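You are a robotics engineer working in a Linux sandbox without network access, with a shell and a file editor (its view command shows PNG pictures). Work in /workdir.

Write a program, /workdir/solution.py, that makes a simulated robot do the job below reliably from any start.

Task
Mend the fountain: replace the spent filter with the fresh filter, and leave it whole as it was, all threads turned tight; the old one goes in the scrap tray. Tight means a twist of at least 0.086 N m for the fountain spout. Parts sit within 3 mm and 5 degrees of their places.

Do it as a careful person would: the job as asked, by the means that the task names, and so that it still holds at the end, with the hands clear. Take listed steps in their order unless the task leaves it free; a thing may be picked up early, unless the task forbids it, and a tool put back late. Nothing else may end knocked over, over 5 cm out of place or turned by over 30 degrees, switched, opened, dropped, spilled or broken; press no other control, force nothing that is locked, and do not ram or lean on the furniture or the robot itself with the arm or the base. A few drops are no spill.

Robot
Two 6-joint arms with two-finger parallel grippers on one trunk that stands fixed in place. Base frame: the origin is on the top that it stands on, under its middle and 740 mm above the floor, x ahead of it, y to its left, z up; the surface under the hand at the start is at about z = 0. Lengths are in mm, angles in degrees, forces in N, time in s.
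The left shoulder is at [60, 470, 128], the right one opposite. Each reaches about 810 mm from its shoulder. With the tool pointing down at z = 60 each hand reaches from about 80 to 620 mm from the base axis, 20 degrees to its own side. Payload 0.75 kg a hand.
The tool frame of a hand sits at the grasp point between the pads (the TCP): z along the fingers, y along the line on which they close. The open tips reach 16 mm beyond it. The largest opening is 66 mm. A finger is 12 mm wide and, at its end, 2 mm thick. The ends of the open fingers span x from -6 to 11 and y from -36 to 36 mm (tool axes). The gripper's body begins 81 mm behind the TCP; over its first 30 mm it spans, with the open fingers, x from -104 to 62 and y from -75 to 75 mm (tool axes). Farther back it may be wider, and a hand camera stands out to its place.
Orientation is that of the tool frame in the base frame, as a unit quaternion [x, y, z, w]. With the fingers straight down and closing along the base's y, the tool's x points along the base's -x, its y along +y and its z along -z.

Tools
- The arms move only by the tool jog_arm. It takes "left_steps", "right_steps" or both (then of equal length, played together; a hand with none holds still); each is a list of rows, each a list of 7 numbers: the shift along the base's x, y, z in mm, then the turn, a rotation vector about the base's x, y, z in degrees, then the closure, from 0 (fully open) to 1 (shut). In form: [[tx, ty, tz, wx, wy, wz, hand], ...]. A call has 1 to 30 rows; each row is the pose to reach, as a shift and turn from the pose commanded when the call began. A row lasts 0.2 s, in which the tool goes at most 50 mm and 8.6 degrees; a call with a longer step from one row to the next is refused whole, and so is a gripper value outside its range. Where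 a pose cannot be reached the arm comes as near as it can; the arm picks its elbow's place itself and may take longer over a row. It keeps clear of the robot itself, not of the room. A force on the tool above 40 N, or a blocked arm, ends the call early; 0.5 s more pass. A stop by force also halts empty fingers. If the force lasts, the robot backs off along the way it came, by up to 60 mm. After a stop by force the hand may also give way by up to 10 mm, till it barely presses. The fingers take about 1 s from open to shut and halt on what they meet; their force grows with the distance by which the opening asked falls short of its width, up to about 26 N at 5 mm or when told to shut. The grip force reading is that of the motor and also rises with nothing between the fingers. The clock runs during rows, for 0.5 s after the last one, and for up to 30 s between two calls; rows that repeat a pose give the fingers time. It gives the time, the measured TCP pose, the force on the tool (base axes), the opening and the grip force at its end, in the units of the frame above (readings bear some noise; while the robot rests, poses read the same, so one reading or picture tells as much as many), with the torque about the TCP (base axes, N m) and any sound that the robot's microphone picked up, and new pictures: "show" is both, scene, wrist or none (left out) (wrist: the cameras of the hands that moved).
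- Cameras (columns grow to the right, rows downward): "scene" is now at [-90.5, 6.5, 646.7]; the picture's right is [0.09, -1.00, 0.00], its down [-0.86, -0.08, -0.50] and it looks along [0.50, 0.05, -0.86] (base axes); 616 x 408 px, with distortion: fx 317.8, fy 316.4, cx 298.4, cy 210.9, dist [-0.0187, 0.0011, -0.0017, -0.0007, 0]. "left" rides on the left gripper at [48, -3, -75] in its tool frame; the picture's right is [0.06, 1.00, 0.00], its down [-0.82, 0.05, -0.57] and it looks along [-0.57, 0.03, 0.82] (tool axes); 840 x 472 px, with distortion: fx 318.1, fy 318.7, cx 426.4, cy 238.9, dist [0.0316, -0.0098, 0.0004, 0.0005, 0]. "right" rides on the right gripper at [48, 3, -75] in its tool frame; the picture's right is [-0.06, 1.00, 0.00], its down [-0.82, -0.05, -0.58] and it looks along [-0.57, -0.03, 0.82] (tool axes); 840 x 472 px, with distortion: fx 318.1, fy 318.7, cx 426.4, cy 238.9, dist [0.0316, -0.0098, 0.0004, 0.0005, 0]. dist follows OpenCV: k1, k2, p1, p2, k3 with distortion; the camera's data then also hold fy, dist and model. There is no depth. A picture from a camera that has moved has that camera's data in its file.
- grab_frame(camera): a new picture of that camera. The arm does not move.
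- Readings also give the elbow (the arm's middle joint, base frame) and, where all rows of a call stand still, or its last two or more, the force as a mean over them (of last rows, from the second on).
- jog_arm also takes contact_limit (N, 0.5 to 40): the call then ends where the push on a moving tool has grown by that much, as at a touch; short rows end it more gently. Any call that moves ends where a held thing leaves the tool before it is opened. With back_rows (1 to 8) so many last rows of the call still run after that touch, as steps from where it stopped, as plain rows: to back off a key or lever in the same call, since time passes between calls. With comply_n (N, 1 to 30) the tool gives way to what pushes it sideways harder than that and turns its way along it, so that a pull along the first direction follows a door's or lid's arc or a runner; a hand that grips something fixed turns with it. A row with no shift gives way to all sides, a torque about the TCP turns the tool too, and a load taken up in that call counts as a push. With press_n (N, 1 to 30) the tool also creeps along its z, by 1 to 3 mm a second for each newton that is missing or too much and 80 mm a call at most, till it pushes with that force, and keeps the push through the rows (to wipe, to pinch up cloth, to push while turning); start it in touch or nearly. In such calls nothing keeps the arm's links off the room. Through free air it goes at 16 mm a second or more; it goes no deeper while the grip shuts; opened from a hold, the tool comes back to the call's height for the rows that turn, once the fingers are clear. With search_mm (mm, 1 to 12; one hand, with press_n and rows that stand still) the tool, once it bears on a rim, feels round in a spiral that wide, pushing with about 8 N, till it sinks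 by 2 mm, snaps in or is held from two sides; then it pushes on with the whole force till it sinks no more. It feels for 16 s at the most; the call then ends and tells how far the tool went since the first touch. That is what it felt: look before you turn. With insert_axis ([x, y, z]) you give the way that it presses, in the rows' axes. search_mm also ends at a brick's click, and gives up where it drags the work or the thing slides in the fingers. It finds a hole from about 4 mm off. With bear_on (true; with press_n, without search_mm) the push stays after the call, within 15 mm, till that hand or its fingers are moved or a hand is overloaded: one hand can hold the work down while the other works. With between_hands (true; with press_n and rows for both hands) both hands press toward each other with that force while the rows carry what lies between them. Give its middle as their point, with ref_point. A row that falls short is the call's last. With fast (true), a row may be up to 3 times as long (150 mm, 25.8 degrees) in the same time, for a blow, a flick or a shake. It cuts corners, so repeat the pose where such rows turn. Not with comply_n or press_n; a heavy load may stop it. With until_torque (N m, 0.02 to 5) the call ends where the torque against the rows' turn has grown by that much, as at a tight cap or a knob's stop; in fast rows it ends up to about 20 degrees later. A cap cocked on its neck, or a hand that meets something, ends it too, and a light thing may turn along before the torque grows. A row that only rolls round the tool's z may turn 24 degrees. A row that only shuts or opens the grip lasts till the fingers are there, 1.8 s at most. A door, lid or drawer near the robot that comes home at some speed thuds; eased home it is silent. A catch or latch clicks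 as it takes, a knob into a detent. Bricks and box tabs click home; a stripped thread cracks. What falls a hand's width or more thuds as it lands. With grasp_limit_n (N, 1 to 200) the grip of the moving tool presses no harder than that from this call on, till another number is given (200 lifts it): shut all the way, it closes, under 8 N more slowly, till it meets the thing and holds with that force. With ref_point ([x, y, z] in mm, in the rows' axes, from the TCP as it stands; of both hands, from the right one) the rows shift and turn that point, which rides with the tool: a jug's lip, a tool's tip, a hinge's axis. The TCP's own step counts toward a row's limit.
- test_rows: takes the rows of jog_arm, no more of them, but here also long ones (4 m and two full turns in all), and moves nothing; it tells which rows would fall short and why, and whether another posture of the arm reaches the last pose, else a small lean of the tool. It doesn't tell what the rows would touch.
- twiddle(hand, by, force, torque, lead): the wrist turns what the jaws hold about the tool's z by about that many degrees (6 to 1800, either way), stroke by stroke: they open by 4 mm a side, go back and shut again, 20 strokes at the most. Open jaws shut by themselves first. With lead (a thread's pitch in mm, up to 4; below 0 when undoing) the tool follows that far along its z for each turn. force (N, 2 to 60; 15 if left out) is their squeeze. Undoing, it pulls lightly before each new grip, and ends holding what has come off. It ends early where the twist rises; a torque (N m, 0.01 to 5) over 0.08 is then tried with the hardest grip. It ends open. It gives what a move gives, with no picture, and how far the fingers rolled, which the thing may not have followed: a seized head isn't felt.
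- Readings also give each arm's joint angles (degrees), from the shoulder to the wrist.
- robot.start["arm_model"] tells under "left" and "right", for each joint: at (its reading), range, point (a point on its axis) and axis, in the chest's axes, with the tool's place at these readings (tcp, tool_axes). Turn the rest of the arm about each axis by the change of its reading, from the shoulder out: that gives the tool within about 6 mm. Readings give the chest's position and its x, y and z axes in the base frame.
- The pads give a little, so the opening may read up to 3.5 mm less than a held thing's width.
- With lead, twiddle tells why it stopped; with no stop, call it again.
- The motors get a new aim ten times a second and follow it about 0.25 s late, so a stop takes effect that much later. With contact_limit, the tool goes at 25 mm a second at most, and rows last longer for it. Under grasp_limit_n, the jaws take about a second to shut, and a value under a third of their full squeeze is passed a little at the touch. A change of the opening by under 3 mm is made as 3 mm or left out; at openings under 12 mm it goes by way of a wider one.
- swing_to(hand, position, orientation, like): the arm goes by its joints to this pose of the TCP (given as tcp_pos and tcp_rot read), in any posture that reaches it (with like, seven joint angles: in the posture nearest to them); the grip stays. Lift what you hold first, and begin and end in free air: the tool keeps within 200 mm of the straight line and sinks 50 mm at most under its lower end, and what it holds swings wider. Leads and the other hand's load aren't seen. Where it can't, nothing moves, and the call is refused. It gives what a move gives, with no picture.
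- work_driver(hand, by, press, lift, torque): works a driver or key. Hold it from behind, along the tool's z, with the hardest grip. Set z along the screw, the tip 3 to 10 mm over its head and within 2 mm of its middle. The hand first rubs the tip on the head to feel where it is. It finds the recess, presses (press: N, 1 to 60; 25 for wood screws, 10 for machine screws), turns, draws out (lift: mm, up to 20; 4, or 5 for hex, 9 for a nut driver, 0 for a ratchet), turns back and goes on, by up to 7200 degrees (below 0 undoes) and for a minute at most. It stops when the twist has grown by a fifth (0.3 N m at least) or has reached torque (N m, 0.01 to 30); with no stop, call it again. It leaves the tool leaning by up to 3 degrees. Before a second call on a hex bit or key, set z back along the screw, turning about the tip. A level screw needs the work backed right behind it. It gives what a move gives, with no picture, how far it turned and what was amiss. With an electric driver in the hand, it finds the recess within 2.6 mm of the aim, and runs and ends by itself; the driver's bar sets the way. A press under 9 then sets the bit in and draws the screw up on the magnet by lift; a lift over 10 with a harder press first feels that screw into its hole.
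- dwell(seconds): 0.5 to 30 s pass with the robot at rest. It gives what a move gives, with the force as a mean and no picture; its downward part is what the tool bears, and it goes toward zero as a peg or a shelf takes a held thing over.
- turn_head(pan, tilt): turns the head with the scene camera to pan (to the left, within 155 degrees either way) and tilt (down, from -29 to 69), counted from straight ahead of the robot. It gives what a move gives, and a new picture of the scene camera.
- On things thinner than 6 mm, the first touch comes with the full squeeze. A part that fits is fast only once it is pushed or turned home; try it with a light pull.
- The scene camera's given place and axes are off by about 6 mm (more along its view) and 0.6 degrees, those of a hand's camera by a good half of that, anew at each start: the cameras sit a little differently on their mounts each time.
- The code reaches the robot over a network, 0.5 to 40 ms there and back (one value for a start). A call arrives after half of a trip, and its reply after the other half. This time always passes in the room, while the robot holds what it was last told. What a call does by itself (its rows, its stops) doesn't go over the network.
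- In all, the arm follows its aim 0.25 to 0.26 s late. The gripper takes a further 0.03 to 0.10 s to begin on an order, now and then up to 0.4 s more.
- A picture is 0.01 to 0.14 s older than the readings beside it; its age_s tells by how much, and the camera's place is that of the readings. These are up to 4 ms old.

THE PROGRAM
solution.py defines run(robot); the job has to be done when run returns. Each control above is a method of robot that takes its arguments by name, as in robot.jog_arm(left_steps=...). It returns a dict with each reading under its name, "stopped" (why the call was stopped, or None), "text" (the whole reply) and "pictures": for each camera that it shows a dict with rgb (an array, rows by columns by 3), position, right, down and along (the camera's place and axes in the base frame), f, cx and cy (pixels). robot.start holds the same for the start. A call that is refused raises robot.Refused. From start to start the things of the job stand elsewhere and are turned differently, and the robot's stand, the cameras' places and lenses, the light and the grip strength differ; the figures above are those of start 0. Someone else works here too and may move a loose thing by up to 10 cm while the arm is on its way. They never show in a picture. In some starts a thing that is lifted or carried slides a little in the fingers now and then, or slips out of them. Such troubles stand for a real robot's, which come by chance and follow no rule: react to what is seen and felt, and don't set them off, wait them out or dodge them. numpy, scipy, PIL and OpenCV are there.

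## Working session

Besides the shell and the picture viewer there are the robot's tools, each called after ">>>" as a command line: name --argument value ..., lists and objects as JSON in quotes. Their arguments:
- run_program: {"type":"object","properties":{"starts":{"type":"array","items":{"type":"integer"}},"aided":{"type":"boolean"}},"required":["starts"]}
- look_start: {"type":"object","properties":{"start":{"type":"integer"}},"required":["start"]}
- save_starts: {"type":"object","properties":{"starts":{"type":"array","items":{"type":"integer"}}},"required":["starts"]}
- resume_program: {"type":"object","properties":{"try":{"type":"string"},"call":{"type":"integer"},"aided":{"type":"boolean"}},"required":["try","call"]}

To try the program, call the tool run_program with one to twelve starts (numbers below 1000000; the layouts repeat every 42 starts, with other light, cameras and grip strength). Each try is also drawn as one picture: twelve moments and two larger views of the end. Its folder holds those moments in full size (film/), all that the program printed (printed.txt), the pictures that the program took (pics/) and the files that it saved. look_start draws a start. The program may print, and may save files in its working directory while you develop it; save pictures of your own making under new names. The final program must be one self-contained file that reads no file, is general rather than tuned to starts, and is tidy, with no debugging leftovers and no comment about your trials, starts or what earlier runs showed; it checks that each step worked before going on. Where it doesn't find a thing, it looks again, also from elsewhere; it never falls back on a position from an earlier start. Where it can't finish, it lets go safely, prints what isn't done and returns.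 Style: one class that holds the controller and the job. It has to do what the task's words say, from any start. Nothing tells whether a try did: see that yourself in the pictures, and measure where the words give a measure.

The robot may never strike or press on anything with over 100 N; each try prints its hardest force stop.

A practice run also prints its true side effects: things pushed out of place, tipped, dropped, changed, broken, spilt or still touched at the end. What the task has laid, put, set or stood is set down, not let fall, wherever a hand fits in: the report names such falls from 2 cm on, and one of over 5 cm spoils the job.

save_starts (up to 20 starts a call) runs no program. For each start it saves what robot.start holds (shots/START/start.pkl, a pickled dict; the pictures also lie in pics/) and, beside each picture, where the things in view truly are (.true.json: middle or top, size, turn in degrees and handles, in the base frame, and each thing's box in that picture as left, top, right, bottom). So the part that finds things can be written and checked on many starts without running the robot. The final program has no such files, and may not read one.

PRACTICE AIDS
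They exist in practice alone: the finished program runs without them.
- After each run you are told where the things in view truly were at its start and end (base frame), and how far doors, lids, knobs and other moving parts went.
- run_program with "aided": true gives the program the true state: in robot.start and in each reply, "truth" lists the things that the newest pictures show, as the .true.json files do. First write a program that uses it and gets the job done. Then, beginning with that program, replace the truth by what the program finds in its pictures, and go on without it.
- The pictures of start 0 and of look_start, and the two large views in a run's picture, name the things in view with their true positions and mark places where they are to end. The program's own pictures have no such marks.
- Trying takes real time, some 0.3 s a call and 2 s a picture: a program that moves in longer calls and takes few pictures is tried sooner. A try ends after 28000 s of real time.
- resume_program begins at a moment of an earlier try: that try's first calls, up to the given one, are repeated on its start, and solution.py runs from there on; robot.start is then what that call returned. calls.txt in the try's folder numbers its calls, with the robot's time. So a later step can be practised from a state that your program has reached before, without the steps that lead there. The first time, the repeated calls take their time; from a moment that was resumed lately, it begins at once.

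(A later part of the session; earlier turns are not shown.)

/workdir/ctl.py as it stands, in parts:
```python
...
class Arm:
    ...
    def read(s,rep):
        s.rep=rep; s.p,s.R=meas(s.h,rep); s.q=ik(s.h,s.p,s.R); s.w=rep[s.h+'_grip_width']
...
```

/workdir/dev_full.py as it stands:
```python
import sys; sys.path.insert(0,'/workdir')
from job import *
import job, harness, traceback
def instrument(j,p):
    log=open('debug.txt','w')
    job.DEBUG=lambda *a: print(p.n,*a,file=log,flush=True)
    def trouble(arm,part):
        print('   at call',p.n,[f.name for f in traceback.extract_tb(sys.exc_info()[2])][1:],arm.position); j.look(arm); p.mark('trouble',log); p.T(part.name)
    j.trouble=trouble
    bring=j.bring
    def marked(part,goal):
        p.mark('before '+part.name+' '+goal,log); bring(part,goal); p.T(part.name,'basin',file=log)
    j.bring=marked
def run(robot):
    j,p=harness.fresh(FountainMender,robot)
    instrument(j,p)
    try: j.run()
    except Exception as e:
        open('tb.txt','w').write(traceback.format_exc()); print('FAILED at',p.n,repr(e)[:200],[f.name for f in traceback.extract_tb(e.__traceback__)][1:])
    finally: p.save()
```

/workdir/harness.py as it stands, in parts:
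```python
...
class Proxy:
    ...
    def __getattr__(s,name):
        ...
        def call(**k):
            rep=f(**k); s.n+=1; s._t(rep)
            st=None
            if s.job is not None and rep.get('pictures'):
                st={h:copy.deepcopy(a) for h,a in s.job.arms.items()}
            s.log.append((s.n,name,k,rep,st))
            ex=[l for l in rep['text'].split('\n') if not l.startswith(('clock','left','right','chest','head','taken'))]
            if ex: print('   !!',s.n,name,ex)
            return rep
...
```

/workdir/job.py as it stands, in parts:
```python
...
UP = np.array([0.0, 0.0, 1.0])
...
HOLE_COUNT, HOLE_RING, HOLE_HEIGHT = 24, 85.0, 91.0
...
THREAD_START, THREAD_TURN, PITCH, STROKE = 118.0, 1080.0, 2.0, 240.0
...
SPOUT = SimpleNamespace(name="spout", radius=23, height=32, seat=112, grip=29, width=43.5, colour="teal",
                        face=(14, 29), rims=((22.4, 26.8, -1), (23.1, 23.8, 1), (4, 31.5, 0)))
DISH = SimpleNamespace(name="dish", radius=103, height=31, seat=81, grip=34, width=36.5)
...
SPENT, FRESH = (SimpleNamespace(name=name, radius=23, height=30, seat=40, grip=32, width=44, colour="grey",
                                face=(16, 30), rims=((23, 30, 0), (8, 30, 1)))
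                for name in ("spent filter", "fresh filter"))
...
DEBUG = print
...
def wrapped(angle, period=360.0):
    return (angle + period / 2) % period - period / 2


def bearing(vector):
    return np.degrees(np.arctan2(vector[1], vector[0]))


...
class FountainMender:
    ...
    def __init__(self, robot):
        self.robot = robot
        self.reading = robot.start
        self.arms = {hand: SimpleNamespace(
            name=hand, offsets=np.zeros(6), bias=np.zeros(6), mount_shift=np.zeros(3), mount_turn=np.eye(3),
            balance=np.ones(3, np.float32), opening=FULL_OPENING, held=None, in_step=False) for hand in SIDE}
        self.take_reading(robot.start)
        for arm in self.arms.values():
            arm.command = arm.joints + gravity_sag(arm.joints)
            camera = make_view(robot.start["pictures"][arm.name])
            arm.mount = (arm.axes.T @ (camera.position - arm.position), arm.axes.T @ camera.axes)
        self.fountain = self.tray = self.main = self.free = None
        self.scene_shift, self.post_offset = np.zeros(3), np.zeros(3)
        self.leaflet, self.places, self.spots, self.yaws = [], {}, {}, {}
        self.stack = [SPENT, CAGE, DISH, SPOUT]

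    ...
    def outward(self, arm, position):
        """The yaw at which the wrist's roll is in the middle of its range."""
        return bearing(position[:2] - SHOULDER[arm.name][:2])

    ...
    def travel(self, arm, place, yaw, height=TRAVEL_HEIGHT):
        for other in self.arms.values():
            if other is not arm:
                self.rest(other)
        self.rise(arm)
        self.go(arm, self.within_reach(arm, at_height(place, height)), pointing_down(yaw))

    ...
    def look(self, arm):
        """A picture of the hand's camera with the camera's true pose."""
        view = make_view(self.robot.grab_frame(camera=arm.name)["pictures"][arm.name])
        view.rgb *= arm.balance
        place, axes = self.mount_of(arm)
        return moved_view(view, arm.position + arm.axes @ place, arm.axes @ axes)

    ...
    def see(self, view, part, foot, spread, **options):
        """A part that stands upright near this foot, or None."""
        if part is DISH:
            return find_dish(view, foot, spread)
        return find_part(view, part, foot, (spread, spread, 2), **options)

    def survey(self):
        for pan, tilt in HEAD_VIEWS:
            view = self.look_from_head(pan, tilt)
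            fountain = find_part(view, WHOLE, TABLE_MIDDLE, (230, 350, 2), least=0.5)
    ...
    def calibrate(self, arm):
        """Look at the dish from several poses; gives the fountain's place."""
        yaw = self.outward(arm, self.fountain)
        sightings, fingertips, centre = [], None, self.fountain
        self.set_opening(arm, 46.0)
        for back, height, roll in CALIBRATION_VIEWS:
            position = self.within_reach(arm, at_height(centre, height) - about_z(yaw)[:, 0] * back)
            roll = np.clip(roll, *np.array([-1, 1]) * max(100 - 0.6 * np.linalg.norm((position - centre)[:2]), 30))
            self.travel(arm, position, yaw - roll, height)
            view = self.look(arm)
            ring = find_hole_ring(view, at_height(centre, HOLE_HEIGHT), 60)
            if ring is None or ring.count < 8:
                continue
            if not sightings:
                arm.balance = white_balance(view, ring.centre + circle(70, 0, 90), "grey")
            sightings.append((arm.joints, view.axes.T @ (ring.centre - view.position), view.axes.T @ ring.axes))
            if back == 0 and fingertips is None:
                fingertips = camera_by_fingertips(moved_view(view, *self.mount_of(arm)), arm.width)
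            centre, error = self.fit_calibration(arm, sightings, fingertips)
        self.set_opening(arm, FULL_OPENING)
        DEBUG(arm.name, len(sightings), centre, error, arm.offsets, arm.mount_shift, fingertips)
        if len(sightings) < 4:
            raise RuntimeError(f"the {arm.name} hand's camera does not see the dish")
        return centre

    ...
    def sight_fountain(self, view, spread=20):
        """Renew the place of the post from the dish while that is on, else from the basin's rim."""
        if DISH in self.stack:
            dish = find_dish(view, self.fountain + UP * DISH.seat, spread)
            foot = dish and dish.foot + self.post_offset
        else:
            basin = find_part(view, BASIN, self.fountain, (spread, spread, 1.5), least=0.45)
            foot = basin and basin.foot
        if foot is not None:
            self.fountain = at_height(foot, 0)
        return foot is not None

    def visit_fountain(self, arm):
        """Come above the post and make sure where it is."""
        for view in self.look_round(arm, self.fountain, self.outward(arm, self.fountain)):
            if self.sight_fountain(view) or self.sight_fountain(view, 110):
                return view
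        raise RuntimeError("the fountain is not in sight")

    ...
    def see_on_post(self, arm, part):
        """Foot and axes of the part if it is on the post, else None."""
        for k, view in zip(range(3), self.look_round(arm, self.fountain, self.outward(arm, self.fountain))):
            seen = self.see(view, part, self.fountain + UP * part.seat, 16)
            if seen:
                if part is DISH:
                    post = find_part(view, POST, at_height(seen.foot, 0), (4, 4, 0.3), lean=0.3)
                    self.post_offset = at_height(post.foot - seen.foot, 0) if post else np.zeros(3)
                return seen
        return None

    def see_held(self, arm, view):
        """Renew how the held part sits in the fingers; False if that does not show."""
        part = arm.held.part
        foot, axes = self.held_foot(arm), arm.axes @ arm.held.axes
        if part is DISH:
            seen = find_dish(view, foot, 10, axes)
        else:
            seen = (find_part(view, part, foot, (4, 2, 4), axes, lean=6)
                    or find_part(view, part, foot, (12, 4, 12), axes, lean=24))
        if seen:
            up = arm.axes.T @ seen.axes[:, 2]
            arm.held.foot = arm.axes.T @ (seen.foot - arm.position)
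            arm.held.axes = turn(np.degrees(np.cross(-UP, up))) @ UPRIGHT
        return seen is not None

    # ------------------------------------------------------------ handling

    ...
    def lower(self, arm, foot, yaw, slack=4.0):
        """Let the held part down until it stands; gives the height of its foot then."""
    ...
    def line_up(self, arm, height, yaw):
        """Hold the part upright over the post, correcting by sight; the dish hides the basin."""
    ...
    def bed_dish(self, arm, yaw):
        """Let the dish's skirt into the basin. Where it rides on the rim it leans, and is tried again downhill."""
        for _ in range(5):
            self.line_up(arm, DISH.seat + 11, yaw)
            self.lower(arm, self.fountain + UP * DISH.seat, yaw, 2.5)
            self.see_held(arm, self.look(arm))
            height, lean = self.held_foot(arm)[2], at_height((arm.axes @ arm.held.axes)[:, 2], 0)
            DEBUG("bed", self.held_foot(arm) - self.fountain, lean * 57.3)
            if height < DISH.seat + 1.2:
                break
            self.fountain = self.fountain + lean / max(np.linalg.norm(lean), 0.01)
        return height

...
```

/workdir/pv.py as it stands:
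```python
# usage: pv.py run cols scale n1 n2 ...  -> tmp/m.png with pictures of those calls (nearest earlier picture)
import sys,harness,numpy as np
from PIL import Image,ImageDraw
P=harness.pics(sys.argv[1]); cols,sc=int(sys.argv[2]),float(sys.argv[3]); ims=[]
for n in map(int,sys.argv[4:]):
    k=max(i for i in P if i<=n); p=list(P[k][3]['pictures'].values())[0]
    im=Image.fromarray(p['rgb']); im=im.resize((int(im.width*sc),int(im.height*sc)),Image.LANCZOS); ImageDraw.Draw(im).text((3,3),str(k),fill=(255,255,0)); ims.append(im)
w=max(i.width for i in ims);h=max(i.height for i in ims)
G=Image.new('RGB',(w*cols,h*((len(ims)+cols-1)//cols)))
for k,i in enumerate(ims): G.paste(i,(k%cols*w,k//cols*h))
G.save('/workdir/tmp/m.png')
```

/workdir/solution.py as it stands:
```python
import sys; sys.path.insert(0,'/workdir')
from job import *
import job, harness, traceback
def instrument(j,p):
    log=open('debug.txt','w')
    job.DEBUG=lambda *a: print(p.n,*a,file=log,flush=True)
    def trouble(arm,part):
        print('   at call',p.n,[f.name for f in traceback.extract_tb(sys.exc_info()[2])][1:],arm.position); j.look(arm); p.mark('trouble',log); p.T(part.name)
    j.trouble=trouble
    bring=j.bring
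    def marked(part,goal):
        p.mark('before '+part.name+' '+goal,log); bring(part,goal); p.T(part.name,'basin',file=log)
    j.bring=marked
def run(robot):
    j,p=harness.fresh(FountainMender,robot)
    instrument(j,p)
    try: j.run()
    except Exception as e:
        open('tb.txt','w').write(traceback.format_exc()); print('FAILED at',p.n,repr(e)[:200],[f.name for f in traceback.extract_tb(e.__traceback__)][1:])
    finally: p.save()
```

```bash
cd /workdir && python - <<'E'
s=open('job.py').read()
def rep(a,b,n=1):
    global s
    assert s.count(a)==n,(a,s.count(a))
    s=s.replace(a,b)
rep('''        self.fountain = self.tray = self.main = self.free = None
''','''        self.fountain = self.tray = self.main = self.free = self.dish_yaw = None
''')
rep('''            foot = dish and dish.foot + self.post_offset
''','''            foot = dish and dish.foot + self.post_offset
            if dish and SPENT in self.stack:
                self.dish_yaw = bearing(dish.axes[:, 0])
''')
rep('''        """Renew how the held part sits in the fingers; False if that does not show."""''','''        """Renew how the held part sits in the fingers; gives its foot and axes, or None."""''')
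rep('''        return seen is not None

    # ------------------------------------------------------------ handling''','''        return seen

    # ------------------------------------------------------------ handling''')
rep('''        if part is DISH:
            self.travel(arm, self.fountain, self.outward(arm, self.fountain))
            self.see_held(arm, self.look(arm))
        else:
            self.see_held(arm, self.visit_fountain(arm))
        yaw = self.outward(arm, self.fountain) + (STROKE / 2 if part is SPOUT else 0)
''','''        yaw = self.outward(arm, self.fountain)
        if part is DISH:
            self.travel(arm, self.fountain, yaw)
            seen = self.see_held(arm, self.look(arm))
            yaw += wrapped(self.dish_yaw - bearing(seen.axes[:, 0]), 360 / HOLE_COUNT) if seen else 0
            DEBUG("dish yaw", self.dish_yaw, seen and bearing(seen.axes[:, 0]), yaw - self.outward(arm, self.fountain))
        else:
            self.see_held(arm, self.visit_fountain(arm))
            yaw = self.outward(arm, self.fountain) + (STROKE / 2 if part is SPOUT else 0)
''')
rep('''        """Let the dish's skirt into the basin. Where it rides on the rim it leans, and is tried again downhill."""
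        for _ in range(5):
            self.line_up(arm, DISH.seat + 11, yaw)
            self.lower(arm, self.fountain + UP * DISH.seat, yaw, 2.5)
''','''        """Let the dish's faceted skirt into the basin; where it rides on the rim, try downhill or turned a little."""
        centre = self.fountain
        for hop, shift in ((0, 1), (0, 0), (5, 1), (5, 0), (-5, 1), (-5, 0)):
            self.line_up(arm, DISH.seat + 11, yaw + hop)
            self.lower(arm, self.fountain + UP * DISH.seat, yaw + hop, 2.5)
''')
rep('''            self.fountain = self.fountain + lean / max(np.linalg.norm(lean), 0.01)
''','''            self.fountain = centre + shift * lean / max(np.linalg.norm(lean), 0.01)
''')
open('job.py','w').write(s)
E
cp dev_full.py solution.py; rm -f runs/02[3-5]_*/log.pkl; du -sh runs
```

```text
3.9G	runs
```

>>> run_program --starts '[30,21,40,42,43,44,45,9,72,63,47,48]' --aided true

```text
start 30: the program ran to its end; ended at 700 s after 489 calls; force stops 0; side effects: none; picture: runs/028_start30/film.png
truly, at the start (base frame, mm): fountain basin middle [335.0, 32.0, 61.0], turned -54.0 degrees; fresh filter middle [415.0, -229.0, 15.0], turned 59.0 degrees; drinking dish middle [335.0, 32.0, 97.0], turned -54.0 degrees; fountain spout middle [335.0, 32.0, 128.0], turned -54.0 degrees; scrap top [428.0, 272.0, 4.0], turned -83.0 degrees; scrap tray middle [428.0, 272.0, 18.0], turned -83.0 degrees; leaflet middle [602.0, -45.0, 133.0], turned -91.0 degrees
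truly, at the end (base frame, mm): fountain basin middle [333.0, 33.0, 61.0], turned -55.0 degrees; drinking dish middle [333.0, 33.0, 97.0], turned -55.0 degrees; fountain spout middle [333.0, 33.0, 128.0], turned 40.0 degrees; spent filter middle [427.0, 272.0, 19.0], turned 9.0 degrees; scrap top [428.0, 272.0, 4.0], turned -83.0 degrees; scrap tray middle [428.0, 272.0, 18.0], turned -83.0 degrees
Starting again with the cage: the cage is no longer where it was.
   at call 268 ['take_from_table', 'close_in'] [262.56 302.85  64.33]
     T filter cage [318.0, 240.0, 18.0] yaw -37.0 tilt 0 [0.0, 36.0]
The fountain is whole again with the fresh filter; the spent one is in the tray.

start 21: the program ran to its end; ended at 605 s after 427 calls; force stops 0; side effects: none; picture: runs/028_start21/film.png
truly, at the start (base frame, mm): fountain basin middle [214.0, -150.0, 61.0], turned -95.0 degrees; fresh filter middle [184.0, -350.0, 15.0], turned -86.0 degrees; drinking dish middle [214.0, -150.0, 97.0], turned -95.0 degrees; fountain spout middle [214.0, -150.0, 128.0], turned -95.0 degrees; scrap top [259.0, 253.0, 4.0], turned -105.0 degrees; leaflet middle [465.0, -184.0, 133.0], turned -96.0 degrees; scrap tray middle [259.0, 253.0, 18.0], turned -105.0 degrees
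truly, at the end (base frame, mm): fountain basin middle [214.0, -150.0, 61.0], turned -95.0 degrees; drinking dish middle [213.0, -151.0, 97.0], turned -97.0 degrees; fountain spout middle [214.0, -150.0, 128.0], turned 14.0 degrees; spent filter middle [261.0, 252.0, 19.0], turned -167.0 degrees; scrap top [259.0, 253.0, 4.0], turned -105.0 degrees; scrap tray middle [259.0, 253.0, 18.0], turned -105.0 degrees; leaflet middle [465.0, -184.0, 133.0], turned -96.0 degrees
The fountain is whole again with the fresh filter; the spent one is in the tray.

start 40: the program ran to its end; ended at 657 s after 463 calls; force stops 0; side effects: none; picture: runs/028_start40/film.png
truly, at the start (base frame, mm): fountain basin middle [232.0, 0.0, 61.0], turned -107.0 degrees; fresh filter middle [255.0, -215.0, 15.0], turned 83.0 degrees; drinking dish middle [232.0, 0.0, 97.0], turned -107.0 degrees; fountain spout middle [232.0, 0.0, 128.0], turned -107.0 degrees; scrap top [185.0, 305.0, 4.0], turned -63.0 degrees; leaflet middle [490.0, 53.0, 133.0], turned -89.0 degrees; scrap tray middle [185.0, 305.0, 18.0], turned -63.0 degrees
truly, at the end (base frame, mm): fountain basin middle [234.0, 4.0, 61.0], turned -105.0 degrees; drinking dish middle [234.0, 4.0, 97.0], turned -106.0 degrees; fountain spout middle [234.0, 4.0, 128.0], turned 6.0 degrees; spent filter middle [182.0, 308.0, 19.0], turned -13.0 degrees; scrap top [185.0, 304.0, 4.0], turned -63.0 degrees; scrap tray middle [185.0, 304.0, 18.0], turned -63.0 degrees
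Starting again with the cage: the cage is not in the fingers.
   at call 263 ['put_on_post', 'lower', 'go', 'check_grip'] [233.12  -9.54  85.96]
     T filter cage [230.0, 6.0, 106.0] yaw -115.0 tilt 31 [71.0, 142.0]
The fountain is whole again with the fresh filter; the spent one is in the tray.

start 42: the program ran to its end; ended at 608 s after 430 calls; force stops 0; side effects: none; picture: runs/028_start42/film.png
truly, at the start (base frame, mm): fountain basin middle [253.0, 26.0, 61.0], turned -81.0 degrees; fresh filter middle [285.0, -296.0, 15.0], turned -64.0 degrees; drinking dish middle [253.0, 26.0, 97.0], turned -81.0 degrees; fountain spout middle [253.0, 26.0, 128.0], turned -81.0 degrees; scrap top [271.0, 380.0, 4.0], turned -100.0 degrees; leaflet middle [527.0, -119.0, 133.0], turned -90.0 degrees; scrap tray middle [271.0, 380.0, 18.0], turned -100.0 degrees
truly, at the end (base frame, mm): fountain basin middle [252.0, 27.0, 61.0], turned -83.0 degrees; drinking dish middle [251.0, 27.0, 97.0], turned -83.0 degrees; fountain spout middle [252.0, 27.0, 128.0], turned 30.0 degrees; spent filter middle [273.0, 378.0, 19.0], turned -25.0 degrees; scrap top [272.0, 380.0, 4.0], turned -100.0 degrees; scrap tray middle [272.0, 380.0, 18.0], turned -100.0 degrees; leaflet middle [527.0, -119.0, 133.0], turned -90.0 degrees
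The fountain is whole again with the fresh filter; the spent one is in the tray.

start 43: the program ran to its end; ended at 661 s after 442 calls; force stops 1, the hardest at 50 N; side effects: none; picture: runs/028_start43/film.png
truly, at the start (base frame, mm): fountain basin middle [167.0, -4.0, 61.0], turned -86.0 degrees; fresh filter middle [300.0, -168.0, 15.0], turned -25.0 degrees; drinking dish middle [167.0, -4.0, 97.0], turned -86.0 degrees; fountain spout middle [167.0, -4.0, 128.0], turned -86.0 degrees; scrap top [160.0, 259.0, 4.0], turned -123.0 degrees; leaflet middle [489.0, -140.0, 133.0], turned -90.0 degrees; scrap tray middle [160.0, 259.0, 18.0], turned -123.0 degrees
truly, at the end (base frame, mm): fountain basin middle [167.0, -3.0, 61.0], turned -86.0 degrees; fresh filter middle [167.0, -3.0, 55.0], turned 0.0 degrees; filter cage middle [1.0, -140.0, 28.0], turned -139.0 degrees; drinking dish middle [145.0, -237.0, 16.0], turned -94.0 degrees; fountain spout middle [-17.0, -250.0, 16.0], turned -57.0 degrees; spent filter middle [162.0, 257.0, 19.0], turned -44.0 degrees; scrap top [160.0, 259.0, 4.0], turned -123.0 degrees; scrap tray middle [160.0, 259.0, 18.0], turned -123.0 degrees; leaflet middle [489.0, -140.0, 133.0], turned -90.0 degrees
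st at 50 N']
   !! 398 jog_arm ['stops so far: 1, the hardest at 50 N']
   !! 400 jog_arm ['stops so far: 1, the hardest at 50 N']
   !! 401 turn_head ['stops so far: 1, the hardest at 50 N']
   !! 402 jog_arm ['stops so far: 1, the hardest at 50 N']
   !! 404 jog_arm ['stops so far: 1, the hardest at 50 N']
   !! 406 jog_arm ['stops so far: 1, the hardest at 50 N']
   !! 407 turn_head ['stops so far: 1, the hardest at 50 N']
   !! 408 jog_arm ['stops so far: 1, the hardest at 50 N']
   !! 410 jog_arm ['stops so far: 1, the hardest at 50 N']
   !! 411 turn_head ['stops so far: 1, the hardest at 50 N']
   !! 412 jog_arm ['stops so far: 1, the hardest at 50 N']
   !! 414 jog_arm ['stops so far: 1, the hardest at 50 N']
   !! 415 turn_head ['stops so far: 1, the hardest at 50 N']
   !! 416 jog_arm ['stops so far: 1, the hardest at 50 N']
   !! 417 jog_arm ['stops so far: 1, the hardest at 50 N']
   !! 418 jog_arm ['stops so far: 1, the hardest at 50 N']
Starting again with the cage: the cage is no longer where it was.
   at call 419 ['take_from_table', 'close_in'] [  -1.5  -130.19   65.68]
     T filter cage [1.0, -140.0, 28.0] yaw -139.0 tilt 90 [-9.0, 64.0]
   !! 421 jog_arm ['stops so far: 1, the hardest at 50 N']
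   !! 422 jog_arm ['stops so far: 1, the hardest at 50 N']
   !! 423 jog_arm ['stops so far: 1, the hardest at 50 N']
   !! 424 jog_arm ['stops so far: 1, the hardest at 50 N']
   !! 425 jog_arm ['stops so far: 1, the hardest at 50 N']
   !! 427 jog_arm ['stops so far: 1, the hardest at 50 N']
   !! 429 jog_arm ['stops so far: 1, the hardest at 50 N']
   !! 430 turn_head ['stops so far: 1, the hardest at 50 N']
   !! 431 jog_arm ['stops so far: 1, the hardest at 50 N']
   !! 433 jog_arm ['stops so far: 1, the hardest at 50 N']
   !! 434 turn_head ['stops so far: 1, the hardest at 50 N']
   !! 435 jog_arm ['stops so far: 1, the hardest at 50 N']
   !! 436 jog_arm ['stops so far: 1, the hardest at 50 N']
   !! 437 jog_arm ['stops so far: 1, the hardest at 50 N']
Starting again with the cage: the cage is no longer where it was.
   at call 438 ['take_from_table', 'close_in'] [  -0.7  -135.38   65.83]
     T filter cage [1.0, -140.0, 28.0] yaw -139.0 tilt 90 [-9.0, 64.0]
Stopped: the cage does not get to the post. Not done: cage to the post, dish to the post, spout to the post
   !! 440 jog_arm ['stops so far: 1, the hardest at 50 N']
   !! 441 jog_arm ['stops so far: 1, the hardest at 50 N']
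   !! 442 jog_arm ['stops so far: 1, the hardest at 50 N']

start 44: the program ran to its end; ended at 606 s after 423 calls; force stops 0; side effects: none; picture: runs/028_start44/film.png
truly, at the start (base frame, mm): fountain basin middle [228.0, 40.0, 61.0], turned -142.0 degrees; fresh filter middle [211.0, -144.0, 15.0], turned 12.0 degrees; drinking dish middle [228.0, 40.0, 97.0], turned -142.0 degrees; fountain spout middle [228.0, 40.0, 128.0], turned -142.0 degrees; scrap top [269.0, 324.0, 4.0], turned -122.0 degrees; scrap tray middle [269.0, 324.0, 18.0], turned -122.0 degrees; leaflet middle [502.0, 119.0, 133.0], turned -94.0 degrees
truly, at the end (base frame, mm): fountain basin middle [227.0, 41.0, 61.0], turned -142.0 degrees; drinking dish middle [227.0, 40.0, 97.0], turned -142.0 degrees; fountain spout middle [227.0, 41.0, 128.0], turned -31.0 degrees; spent filter middle [268.0, 323.0, 19.0], turned -106.0 degrees; scrap top [269.0, 324.0, 4.0], turned -122.0 degrees; scrap tray middle [269.0, 324.0, 18.0], turned -122.0 degrees; leaflet middle [502.0, 119.0, 133.0], turned -94.0 degrees
The fountain is whole again with the fresh filter; the spent one is in the tray.

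start 45: the program ran to its end; ended at 650 s after 451 calls; force stops 0; side effects: none; picture: runs/028_start45/film.png
truly, at the start (base frame, mm): fountain basin middle [210.0, 17.0, 61.0], turned -66.0 degrees; fresh filter middle [289.0, -239.0, 15.0], turned 126.0 degrees; drinking dish middle [210.0, 17.0, 97.0], turned -66.0 degrees; fountain spout middle [210.0, 17.0, 128.0], turned -66.0 degrees; scrap top [259.0, 269.0, 4.0], turned -121.0 degrees; leaflet middle [509.0, -171.0, 133.0], turned -98.0 degrees; scrap tray middle [259.0, 269.0, 18.0], turned -121.0 degrees
truly, at the end (base frame, mm): fountain basin middle [210.0, 18.0, 61.0], turned -65.0 degrees; drinking dish middle [210.0, 18.0, 97.0], turned -50.0 degrees; fountain spout middle [210.0, 18.0, 128.0], turned 49.0 degrees; spent filter middle [261.0, 266.0, 19.0], turned -20.0 degrees; scrap top [259.0, 269.0, 4.0], turned -121.0 degrees; scrap tray middle [259.0, 269.0, 18.0], turned -121.0 degrees; leaflet middle [509.0, -171.0, 133.0], turned -98.0 degrees
   !! 277 jog_arm ['stopped in row 7 (left hand): the held thing left the tool; the commanded pose is now the measured one']
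Starting again with the dish: the dish is not in the fingers.
   at call 277 ['take_from_table', 'rise', 'go', 'check_grip'] [ 52.77 197.71 161.02]
     T drinking dish [52.0, 201.0, 16.0] yaw -77.0 tilt 0 [0.0, 31.0]
The fountain is whole again with the fresh filter; the spent one is in the tray.

start 9: the program ran to its end; ended at 658 s after 474 calls; force stops 0; side effects: none; picture: runs/028_start9/film.png
truly, at the start (base frame, mm): fountain basin middle [265.0, 23.0, 61.0], turned -44.0 degrees; fresh filter middle [313.0, -262.0, 15.0], turned 160.0 degrees; drinking dish middle [265.0, 23.0, 97.0], turned -44.0 degrees; fountain spout middle [265.0, 23.0, 128.0], turned -44.0 degrees; scrap top [354.0, 273.0, 4.0], turned -110.0 degrees; scrap tray middle [354.0, 273.0, 18.0], turned -110.0 degrees; leaflet middle [556.0, 6.0, 133.0], turned -89.0 degrees
truly, at the end (base frame, mm): fountain basin middle [265.0, 23.0, 61.0], turned -43.0 degrees; drinking dish middle [265.0, 24.0, 97.0], turned -44.0 degrees; fountain spout middle [265.0, 23.0, 128.0], turned 66.0 degrees; spent filter middle [357.0, 273.0, 19.0], turned 1.0 degrees; scrap top [354.0, 273.0, 4.0], turned -110.0 degrees; scrap tray middle [354.0, 273.0, 18.0], turned -110.0 degrees
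The fountain is whole again with the fresh filter; the spent one is in the tray.

start 72: the program ran to its end; ended at 727 s after 511 calls; force stops 0; side effects: none; picture: runs/028_start72/film.png
truly, at the start (base frame, mm): fountain basin middle [335.0, 32.0, 61.0], turned -54.0 degrees; fresh filter middle [415.0, -229.0, 15.0], turned 59.0 degrees; drinking dish middle [335.0, 32.0, 97.0], turned -54.0 degrees; fountain spout middle [335.0, 32.0, 128.0], turned -54.0 degrees; scrap top [428.0, 272.0, 4.0], turned -83.0 degrees; scrap tray middle [428.0, 272.0, 18.0], turned -83.0 degrees; leaflet middle [602.0, -45.0, 133.0], turned -91.0 degrees
truly, at the end (base frame, mm): fountain basin middle [335.0, 34.0, 61.0], turned -53.0 degrees; drinking dish middle [335.0, 33.0, 97.0], turned -53.0 degrees; fountain spout middle [335.0, 34.0, 128.0], turned 44.0 degrees; spent filter middle [430.0, 271.0, 19.0], turned 10.0 degrees; scrap top [428.0, 272.0, 4.0], turned -83.0 degrees; scrap tray middle [428.0, 272.0, 18.0], turned -83.0 degrees
   !! 312 jog_arm ['stopped in row 8 (left hand): the held thing left the tool; the commanded pose is now the measured one']
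Starting again with the dish: the dish is not in the fingers.
   at call 312 ['take_from_table', 'rise', 'go', 'check_grip'] [133.1  156.88  87.9 ]
     T drinking dish [137.0, 163.0, 16.0] yaw -71.0 tilt 0 [0.0, 31.0]
   !! 314 jog_arm ['stopped in row 1 (left hand): the held thing left the tool; the commanded pose is now the measured one']
Starting again with the dish: the dish is no longer where it was.
   at call 326 ['take_from_table', 'close_in'] [131.81 157.38  61.9 ]
     T drinking dish [145.0, 234.0, 16.0] yaw -71.0 tilt 0 [0.0, 31.0]
The fountain is whole again with the fresh filter; the spent one is in the tray.

start 63: the program ran to its end; ended at 610 s after 443 calls; force stops 0; side effects: none; picture: runs/028_start63/film.png
truly, at the start (base frame, mm): fountain basin middle [214.0, -150.0, 61.0], turned -95.0 degrees; fresh filter middle [184.0, -350.0, 15.0], turned -86.0 degrees; drinking dish middle [214.0, -150.0, 97.0], turned -95.0 degrees; fountain spout middle [214.0, -150.0, 128.0], turned -95.0 degrees; scrap top [259.0, 253.0, 4.0], turned -105.0 degrees; leaflet middle [465.0, -184.0, 133.0], turned -96.0 degrees; scrap tray middle [259.0, 253.0, 18.0], turned -105.0 degrees
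truly, at the end (base frame, mm): fountain basin middle [212.0, -149.0, 61.0], turned -95.0 degrees; filter cage middle [212.0, -150.0, 58.0], turned -95.0 degrees; drinking dish middle [212.0, -149.0, 97.0], turned -96.0 degrees; fountain spout middle [212.0, -149.0, 128.0], turned 17.0 degrees; spent filter middle [261.0, 253.0, 19.0], turned -170.0 degrees; scrap top [259.0, 253.0, 4.0], turned -105.0 degrees; scrap tray middle [259.0, 253.0, 18.0], turned -105.0 degrees; leaflet middle [465.0, -184.0, 133.0], turned -96.0 degrees
The fountain is whole again with the fresh filter; the spent one is in the tray.

start 47: the program ran to its end; ended at 664 s after 470 calls; force stops 0; side effects: none; picture: runs/028_start47/film.png
truly, at the start (base frame, mm): fountain basin middle [307.0, -57.0, 61.0], turned -87.0 degrees; fresh filter middle [341.0, -234.0, 15.0], turned 82.0 degrees; drinking dish middle [307.0, -57.0, 97.0], turned -87.0 degrees; fountain spout middle [307.0, -57.0, 128.0], turned -87.0 degrees; scrap top [288.0, 412.0, 4.0], turned -55.0 degrees; leaflet middle [580.0, 152.0, 133.0], turned -84.0 degrees; scrap tray middle [288.0, 412.0, 18.0], turned -55.0 degrees
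truly, at the end (base frame, mm): fountain basin middle [307.0, -59.0, 61.0], turned -89.0 degrees; drinking dish middle [308.0, -58.0, 97.0], turned -89.0 degrees; fountain spout middle [307.0, -59.0, 128.0], turned 20.0 degrees; spent filter middle [289.0, 413.0, 19.0], turned 13.0 degrees; scrap top [288.0, 412.0, 4.0], turned -55.0 degrees; scrap tray middle [288.0, 412.0, 18.0], turned -55.0 degrees; leaflet middle [580.0, 152.0, 133.0], turned -84.0 degrees
   !! 176 jog_arm ['stopped in row 10 (right hand): the held thing left the tool; the commanded pose is now the measured one']
Starting again with the spent filter: the spent filter is not in the fingers.
   at call 176 ['take_from_post', 'go', 'check_grip'] [308.46 -49.47 155.74]
     T spent filter [306.0, -57.0, 55.0] yaw -77.0 tilt 0 [40.0, 70.0]
The fountain is whole again with the fresh filter; the spent one is in the tray.

start 48: the program ran to its end; ended at 664 s after 473 calls; force stops 0; side effects: none; picture: runs/028_start48/film.png
truly, at the start (base frame, mm): fountain basin middle [257.0, 3.0, 61.0], turned -35.0 degrees; fresh filter middle [349.0, -249.0, 15.0], turned 150.0 degrees; drinking dish middle [257.0, 3.0, 97.0], turned -35.0 degrees; fountain spout middle [257.0, 3.0, 128.0], turned -35.0 degrees; scrap top [333.0, 262.0, 4.0], turned -128.0 degrees; leaflet middle [559.0, -75.0, 133.0], turned -88.0 degrees; scrap tray middle [333.0, 262.0, 18.0], turned -128.0 degrees
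truly, at the end (base frame, mm): fountain basin middle [256.0, 3.0, 61.0], turned -35.0 degrees; drinking dish middle [256.0, 4.0, 97.0], turned -35.0 degrees; fountain spout middle [256.0, 3.0, 128.0], turned 75.0 degrees; spent filter middle [334.0, 261.0, 19.0], turned -7.0 degrees; scrap top [333.0, 262.0, 4.0], turned -128.0 degrees; scrap tray middle [333.0, 262.0, 18.0], turned -128.0 degrees
The fountain is whole again with the fresh filter; the spent one is in the tray.
```

```bash
cd /workdir && sed -i "s/'head','taken'))/'head','taken','stops so far'))/" harness.py; grep -v "stops so far" runs/028_start43/printed.txt | head -40; grep -n "" runs/028_start43/debug.txt | sed -n 30,70p; echo; grep -n "" runs/028_start40/debug.txt | sed -n 28,60p
```

```text
Starting again with the cage: the cage is no longer where it was.
   at call 244 ['take_from_table', 'close_in'] [  -8.48 -134.41   63.14]
     T filter cage [-66.0, -78.0, 18.0] yaw -32.0 tilt 0 [0.0, 36.0]
Starting again with the cage: the fountain is not in sight.
   at call 281 ['put_on_post', 'visit_fountain'] [-46.99 -62.21 177.49]
     T filter cage [-47.0, -57.0, 161.0] yaw -46.0 tilt 1 [143.0, 180.0]
Starting again with the cage: something is under the cage.
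   at call 310 ['recover', 'get_clear', 'park', 'set_down'] [-46.13 -67.1  146.59]
     T filter cage [-46.0, -63.0, 130.0] yaw -64.0 tilt 2 [111.0, 149.0]
Starting again with the cage: something is under the cage.
   at call 333 ['recover', 'get_clear', 'park', 'set_down'] [-33.85 -86.21  78.56]
     T filter cage [-35.0, -81.0, 62.0] yaw -85.0 tilt 2 [43.0, 82.0]
Starting again with the cage: something is under the cage.
   at call 356 ['recover', 'get_clear', 'park', 'set_down'] [-36.2  -84.84  72.86]
     T filter cage [-37.0, -80.0, 57.0] yaw -85.0 tilt 2 [37.0, 76.0]
Starting again with the cage: the right arm was stopped: stopped in row 2 (right hand): the force on the tool passed its limit at 50 N (the readings are from after the stop); the commanded pose is now the measured one.
   at call 367 ['recover', 'get_clear', 'park', 'set_down', 'go'] [  -8.5  -126.08   15.65]
     T filter cage [-9.0, -129.0, 27.0] yaw -138.0 tilt 90 [-11.0, 65.0]
Starting again with the cage: the cage is no longer where it was.
   at call 419 ['take_from_table', 'close_in'] [  -1.5  -130.19   65.68]
     T filter cage [1.0, -140.0, 28.0] yaw -139.0 tilt 90 [-9.0, 64.0]
Starting again with the cage: the cage is no longer where it was.
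   at call 438 ['take_from_table', 'close_in'] [  -0.7  -135.38   65.83]
     T filter cage [1.0, -140.0, 28.0] yaw -139.0 tilt 90 [-9.0, 64.0]
Stopped: the cage does not get to the post. Not done: cage to the post, dish to the post, spout to the post
30:228 entered [ -0.45  -0.52 114.52]
31:231 seated fresh filter 39.76332002350584
32:236 seat fresh filter (array([-0.13,  1.07, 39.96]), array([-0.01,  0.11,  0.  ]))
33:     T fountain basin [167.0, -3.0, 61.0] yaw -86.0 tilt 0 [0.0, 123.0]
34:     T fresh filter [167.0, -3.0, 55.0] yaw 0.0 tilt 0 [40.0, 70.0]
35:== checkpoint 236 before cage post
36:238 take cage [  -6.61 -135.97    0.  ] 131.27768244386544 30.105826106913042
37:== checkpoint 245 trouble
38:245 None
39:253 take cage [-62.76 -81.84   0.  ] 257.55043731331267 16.61226906039132
40:== checkpoint 282 trouble
41:282 None
42:310 set down cage 109.47121639806615
43:== checkpoint 311 trouble
44:311 None
45:333 set down cage 41.510014618021856
46:== checkpoint 334 trouble
47:334 None
48:356 set down cage 35.80712227367974
49:== checkpoint 357 trouble
50:357 None
51:== checkpoint 368 trouble
52:368 None
53:387 set down cage -12.686843922408407
54:415 take cage [   0.74 -133.71    0.  ] 129.99398596103106 32.651941272201825
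55:== checkpoint 420 trouble
56:420 None
57:434 take cage [   1.42 -137.55    0.  ] 129.9933486982809 36.35597487536265
58:== checkpoint 439 trouble
59:439 None

28:200 take fresh filter [ 255.84 -215.24    0.  ] 52.449374508738735 50.0
29:222 over post fresh filter [ -0.64  -0.69 128.25] [ 3.39  0.05 32.59] [1.38 0.35]
30:228 over post fresh filter [  0.45   0.22 127.68] [ 3.38  0.08 32.59] [1.39 0.27]
31:230 entered [ -0.47  -0.47 111.36]
32:232 seated fresh filter 41.55982813403046
33:237 seat fresh filter (array([ 0.47, -0.4 , 40.64]), array([0.14, 0.07, 0.  ]))
34:     T fountain basin [232.0, 0.0, 61.0] yaw -107.0 tilt 0 [0.0, 123.0]
35:     T fresh filter [233.0, 0.0, 55.0] yaw 100.0 tilt 0 [40.0, 70.0]
36:== checkpoint 237 before cage post
37:240 take cage [ 90.46 135.31   0.  ] -84.79900429237522 41.519070983875565
38:259 over post cage [  0.08   0.27 128.78] [ 4.81  0.17 37.88] [-0.48 -0.07]
39:261 entered [  1.3   -2.26 112.18]
40:263 LOST cage [233.12  -9.54  85.96] 47.2
41:== checkpoint 264 trouble
42:264 None
43:299 over post cage [  0.2   -0.26 127.2 ] [ 3.64  0.08 37.6 ] [-0.32  0.13]
44:301 entered [ -0.72   1.39 112.19]
45:304 seated cage 40.027209153066934
46:309 seat cage (array([-0.59, -0.91, 40.31]), array([0.1 , 0.15, 0.  ]))
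47:     T fountain basin [232.0, 0.0, 61.0] yaw -107.0 tilt 0 [0.0, 123.0]
48:     T filter cage [232.0, -1.0, 58.0] yaw -102.0 tilt 0 [40.0, 76.0]
49:== checkpoint 309 before dish post
50:311 take dish [364.26 404.98   0.  ] -12.063084053765238 56.42759520873902
51:323 dish yaw -2.029524213930044 -76.54628292388189 -0.48324129004815575
52:333 over post dish [  0.27   0.07 120.06] [ 2.85  0.02 34.13] [0.63 0.25]
53:335 entered [ -0.27   2.1  103.48]
54:339 over post dish [ 0.07  0.39 91.35] [ 2.85  0.01 34.14] [0.62 0.24]
55:342 bed [ 0.21 -1.33 83.31] [-0.22  1.29  0.  ]
56:344 over post dish [-0.09  0.34 91.04] [ 2.46 -0.04 34.07] [1.7 0.3]
57:348 bed [ 0.75 -0.87 81.25] [-0.01  0.03  0.  ]
58:348 seated dish 81.25140959417823
59:353 seat dish (array([-0.18, -0.62, 81.11]), array([ 0.09,  0.15, -2.77]))
60:     T fountain basin [232.0, 0.0, 61.0] yaw -107.0 tilt 0 [0.0, 123.0]
```

View /workdir/runs/028_start43/film.png

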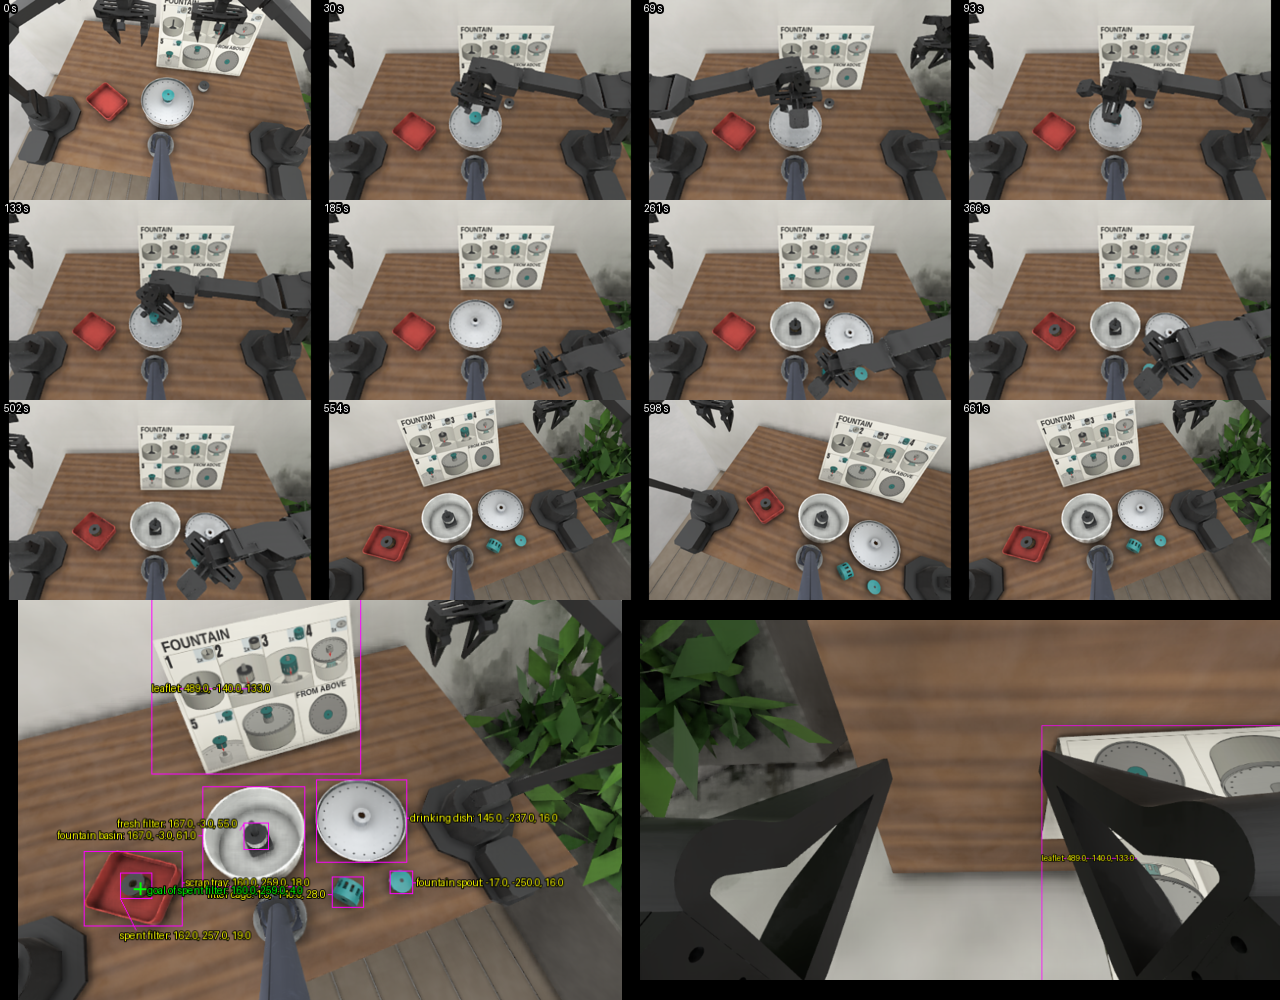

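```bash
cd /workdir && python - <<'E'
import pickle,numpy as np,job
np.set_printoptions(suppress=True,precision=1,linewidth=200)
L=pickle.load(open('runs/028_start43/log.pkl','rb'))
for n,name,k,rep,st in L:
    if 262<=n<=292 or 360<=n<=368:
        if name=='jog_arm':
            r=np.array(k.get('right_steps',k.get('left_steps')))
            print(n,len(r),r[-1],'->',np.array(rep['right_tcp_pos']),np.array(rep['right_joint angles']),np.array(rep['right_contact_force']),rep['stopped'])
        else: print(n,name)
print(L[269][3]['text'])
E
```

```text
262 1 [0. 0. 0. 0. 0. 0. 1.] -> [-63.5 -89.3  29. ] [ 107.6   18.8    0.   104.4    1.    57.9 -150.1] [ 0.1 -1.9 -1.1] None
263 8 [-0.3 -1.7 56.  -0.2  0.1  0.1  1. ] -> [-64.1 -89.9  83.5] [ 107.7   14.1    0.    99.8    0.9   67.5 -150.1] [ 0.6 -1.5 -2.5] None
264 11 [-0.2 -1.9 87.2 -0.3 -0.1  0.4  1. ] -> [-66.2 -88.9 169.7] [ 107.9    9.8    0.    88.7    0.9   83.  -150. ] [-1.3  3.4 -0.8] None
265 28 [232.2  81.4   0.8   2.6  -1.  179.2   1. ] -> [-32.3 -77.1 171.4] [ 102.8   10.1    0.    87.9    0.8   83.4 -130.1] [ 0.9 -4.4 -1.9] None
266 grab_frame
267 30 [-92.  -65.8  -2.9   0.4  -0.5  65.9   1. ] -> [-57.8 -80.9 172.8] [ 106.6   10.9    0.    86.6    0.5   84.2 -145.1] [ 2.7 -7.3 -2.1] None
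268 12 [ 76.9  -1.9   0.6  -0.7   0.4 -66.3   1. ] -> [-35.  -77.5 168.8] [ 103.2   10.8    0.    87.5    0.8   83.9 -126.4] [-3.   9.4  1. ] None
269 grab_frame
270 30 [-116.8   13.    -1.2    0.5   -0.2   57.3    1. ] -> [-55.4 -75.9 171.7] [ 106.    11.8    0.    85.5    0.6   84.6 -142.7] [ 2.9 -7.9 -2.5] None
271 11 [ 39.6   4.9   1.7  -0.6   0.4 -57.6   1. ] -> [-46.1 -71.7 171.9] [ 104.6   11.8    0.    85.4    0.7   84.2 -126.3] [-1.6  2.6  1.1] None
272 grab_frame
273 30 [ 53.8 -26.2  -1.1   0.9  -0.6  57.6   1. ] -> [-55.2 -74.5 171.8] [ 106.1   12.     0.    85.2    0.3   84.7 -142. ] [ 2.7 -8.1 -2.2] None
274 11 [102.9 -10.8   0.7  -0.4   0.6 -58.    1. ] -> [-31.9 -74.7 168.5] [ 102.7   11.3    0.    86.9    0.7   84.2 -130.9] [-2.3 10.   1.7] None
275 grab_frame
276 30 [-168.8  101.7   -0.5    0.3   -0.4   65.1    1. ] -> [-50.2 -68.7 170.8] [ 105.    13.     0.    84.     0.6   85.1 -141.6] [  2.  -10.   -3.5] None
277 12 [ 64.9  57.1   4.3  -0.2   0.8 -65.1   1. ] -> [-49.7 -65.2 171.9] [ 105.    13.6    0.    82.9    0.4   85.5 -137.7] [ 2.  -9.3 -3.1] None
278 grab_frame
279 30 [-32.1 -78.2  -3.4   0.5  -1.1  83.3   1. ] -> [-49.1 -64.3 171.9] [ 104.9   13.8    0.    82.7    0.5   85.6 -140.2] [ 2.2 -6.4 -2.1] None
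280 15 [149.8  49.6   2.8  -0.4   1.  -83.5   1. ] -> [-49.2 -64.  172.1] [ 104.8   13.8    0.    82.6    0.5   85.6 -139.2] [ 0.8 -4.5 -2.5] None
281 grab_frame
282 grab_frame
283 30 [-260.1 -149.6   -3.2    0.6   -0.6   88.3    1. ] -> [-49.7 -62.5 173. ] [ 104.8   13.9    0.    82.3    0.5   85.6 -139.7] [ 2.4 -9.2 -2.9] None
284 8 [ 11.3 -21.6  -1.9  -0.7   0.1 -35.    1. ] -> [-48.6 -70.5 168.3] [ 104.8   13.1    0.    84.4    0.7   85.2 -125. ] [-2.3 10.4  0.5] None
285 grab_frame
286 28 [ -2.    2.8 -93.2   0.5  -0.4  -0.5   1. ] -> [-49.6 -62.4 172.3] [ 104.8   14.3    0.    81.9    0.4   86.1 -139.9] [ 2.4 -8.8 -2.8] None
287 30 [  2.2  -1.5 -29.    0.3   0.   -0.8   1. ] -> [-49.7 -62.3 172.4] [ 104.8   14.3    0.    81.8    0.4   86.1 -139.9] [  2.1 -10.   -2.8] None
288 2 [-1.9  1.3 -0.9 -0.1 -0.1  0.6  1. ] -> [-49.7 -62.1 172.5] [ 104.8   14.3    0.    81.8    0.4   86.1 -139.9] [ 2.6 -8.6 -2.7] None
289 30 [ 1.7 -1.6  1.2  0.3  0.2 -0.7  1. ] -> [-49.8 -62.  172.5] [ 104.8   14.3    0.    81.8    0.4   86.1 -139.9] [ 3.1 -7.9 -3.2] None
290 2 [-1.7  1.4 -0.9 -0.1 -0.1  0.7  1. ] -> [-49.8 -61.9 172.6] [ 104.9   14.3    0.    81.8    0.4   86.1 -139.9] [ 2.  -8.2 -3.4] None
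291 30 [ 1.7 -1.6  1.2  0.3  0.2 -0.7  1. ] -> [-49.9 -61.9 172.6] [ 104.9   14.3    0.    81.7    0.4   86.1 -139.9] [ 2.6 -7.3 -2.8] None
292 2 [-1.7  1.4 -0.9 -0.1 -0.1  0.7  1. ] -> [-49.9 -61.7 172.9] [ 104.9   14.3    0.    81.7    0.4   86.1 -139.9] [ 1.6 -7.4 -1.7] None
360 11 [-0.1  0.2  0.8  0.   0.   0.   1. ] -> [-46.6 -66.2  91.3] [ 104.4   14.4    0.    97.8    0.9   65.7 -129.2] [ 2.3 -8.4 -1.2] None
361 11 [-0.1  0.2  0.8  0.   0.   0.   1. ] -> [-46.7 -66.1  91.4] [ 104.4   14.4    0.    97.7    0.9   65.7 -129.2] [ 2.2 -7.2 -1.6] None
362 11 [-0.1  0.2  0.8  0.   0.   0.   1. ] -> [-46.7 -66.   91.5] [ 104.4   14.4    0.    97.7    0.9   65.7 -129.2] [ 2.9 -7.3 -0.6] None
363 11 [-0.   0.2  0.8 -0.  -0.   0.1  1. ] -> [-46.8 -65.9  91.5] [ 104.4   14.4    0.    97.7    0.9   65.7 -129.2] [ 2.6 -5.5 -1. ] None
364 18 [  39.6  -73.3   -4.4   -3.5    4.5 -102.6    1. ] -> [  -9.4 -138.2   89.1] [101.4   1.5   0.  115.8   0.8  61.4 -30.2] [-2.   6.8 -0.1] None
365 grab_frame
366 5 [ -2.6   4.8 -92.4   0.3  -0.3  -0.    1. ] -> [  -9.3 -129.8   11.1] [101.2  10.6   0.  121.6   0.7  44.6 -30. ] [ 2.3  1.8 18.1] None
367 5 [ -0.2   1.  -29.5  -0.   -0.    0.    1. ] -> [  -9.5 -129.9   11.2] [101.3  10.5   0.  121.7   0.7  44.5 -29.9] [-0.1 -0.4  2. ] stopped in row 2 (right hand): the force on the tool passed its limit at 50 N (the readings are from after the stop); the commanded pose is now the measured one
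368 grab_frame
clock: 410.2
left_tcp_pos: [317.0, 475.9, 260.0]
left_tcp_rot: [-0.017, 1.0, 0.016, -0.006]
left_contact_force: [-0.3, -0.5, -0.1]
left_ft_torque: [0.0, -0.05, 0.01]
left_grip_width: 65.5
left_gripper_force: 0.0
left_joint angles: [0.1, -18.5, 0.0, 103.1, -1.8, 96.2, 1.8]
left_elbow: [21.1, 470.1, 431.1]
right_tcp_pos: [-55.4, -75.9, 171.7]
right_tcp_rot: [0.826, 0.563, -0.01, 0.015]
right_contact_force: [2.9, -7.9, -2.5]
right_ft_torque: [0.03, 0.04, -0.13]
right_grip_width: 54.2
right_gripper_force: 13.5
right_joint angles: [106.0, 11.8, 0.0, 85.5, 0.6, 84.6, -142.7]
right_elbow: [27.0, -355.0, 409.0]
right hand out of reach, approached as far as the arm can: row 3 (row 3: the arm would meet the robot's body; short by 4.0 mm and 3.0 degrees)
right joints allow a turn about the tool's z of: [30.0, 0.0]
chest position: [0.1, -0.1, 128.0]
chest axes: [[1.0, 0.0, 0.0], [0.0, 1.0, 0.0], [0.0, 0.0, 1.0]]
head pan, tilt: [-0.1, 58.0]
```

```bash
cd /workdir && python pv.py 028_start40 3 0.5 259 261 264 266 270 299
```

```text
(no output)
```

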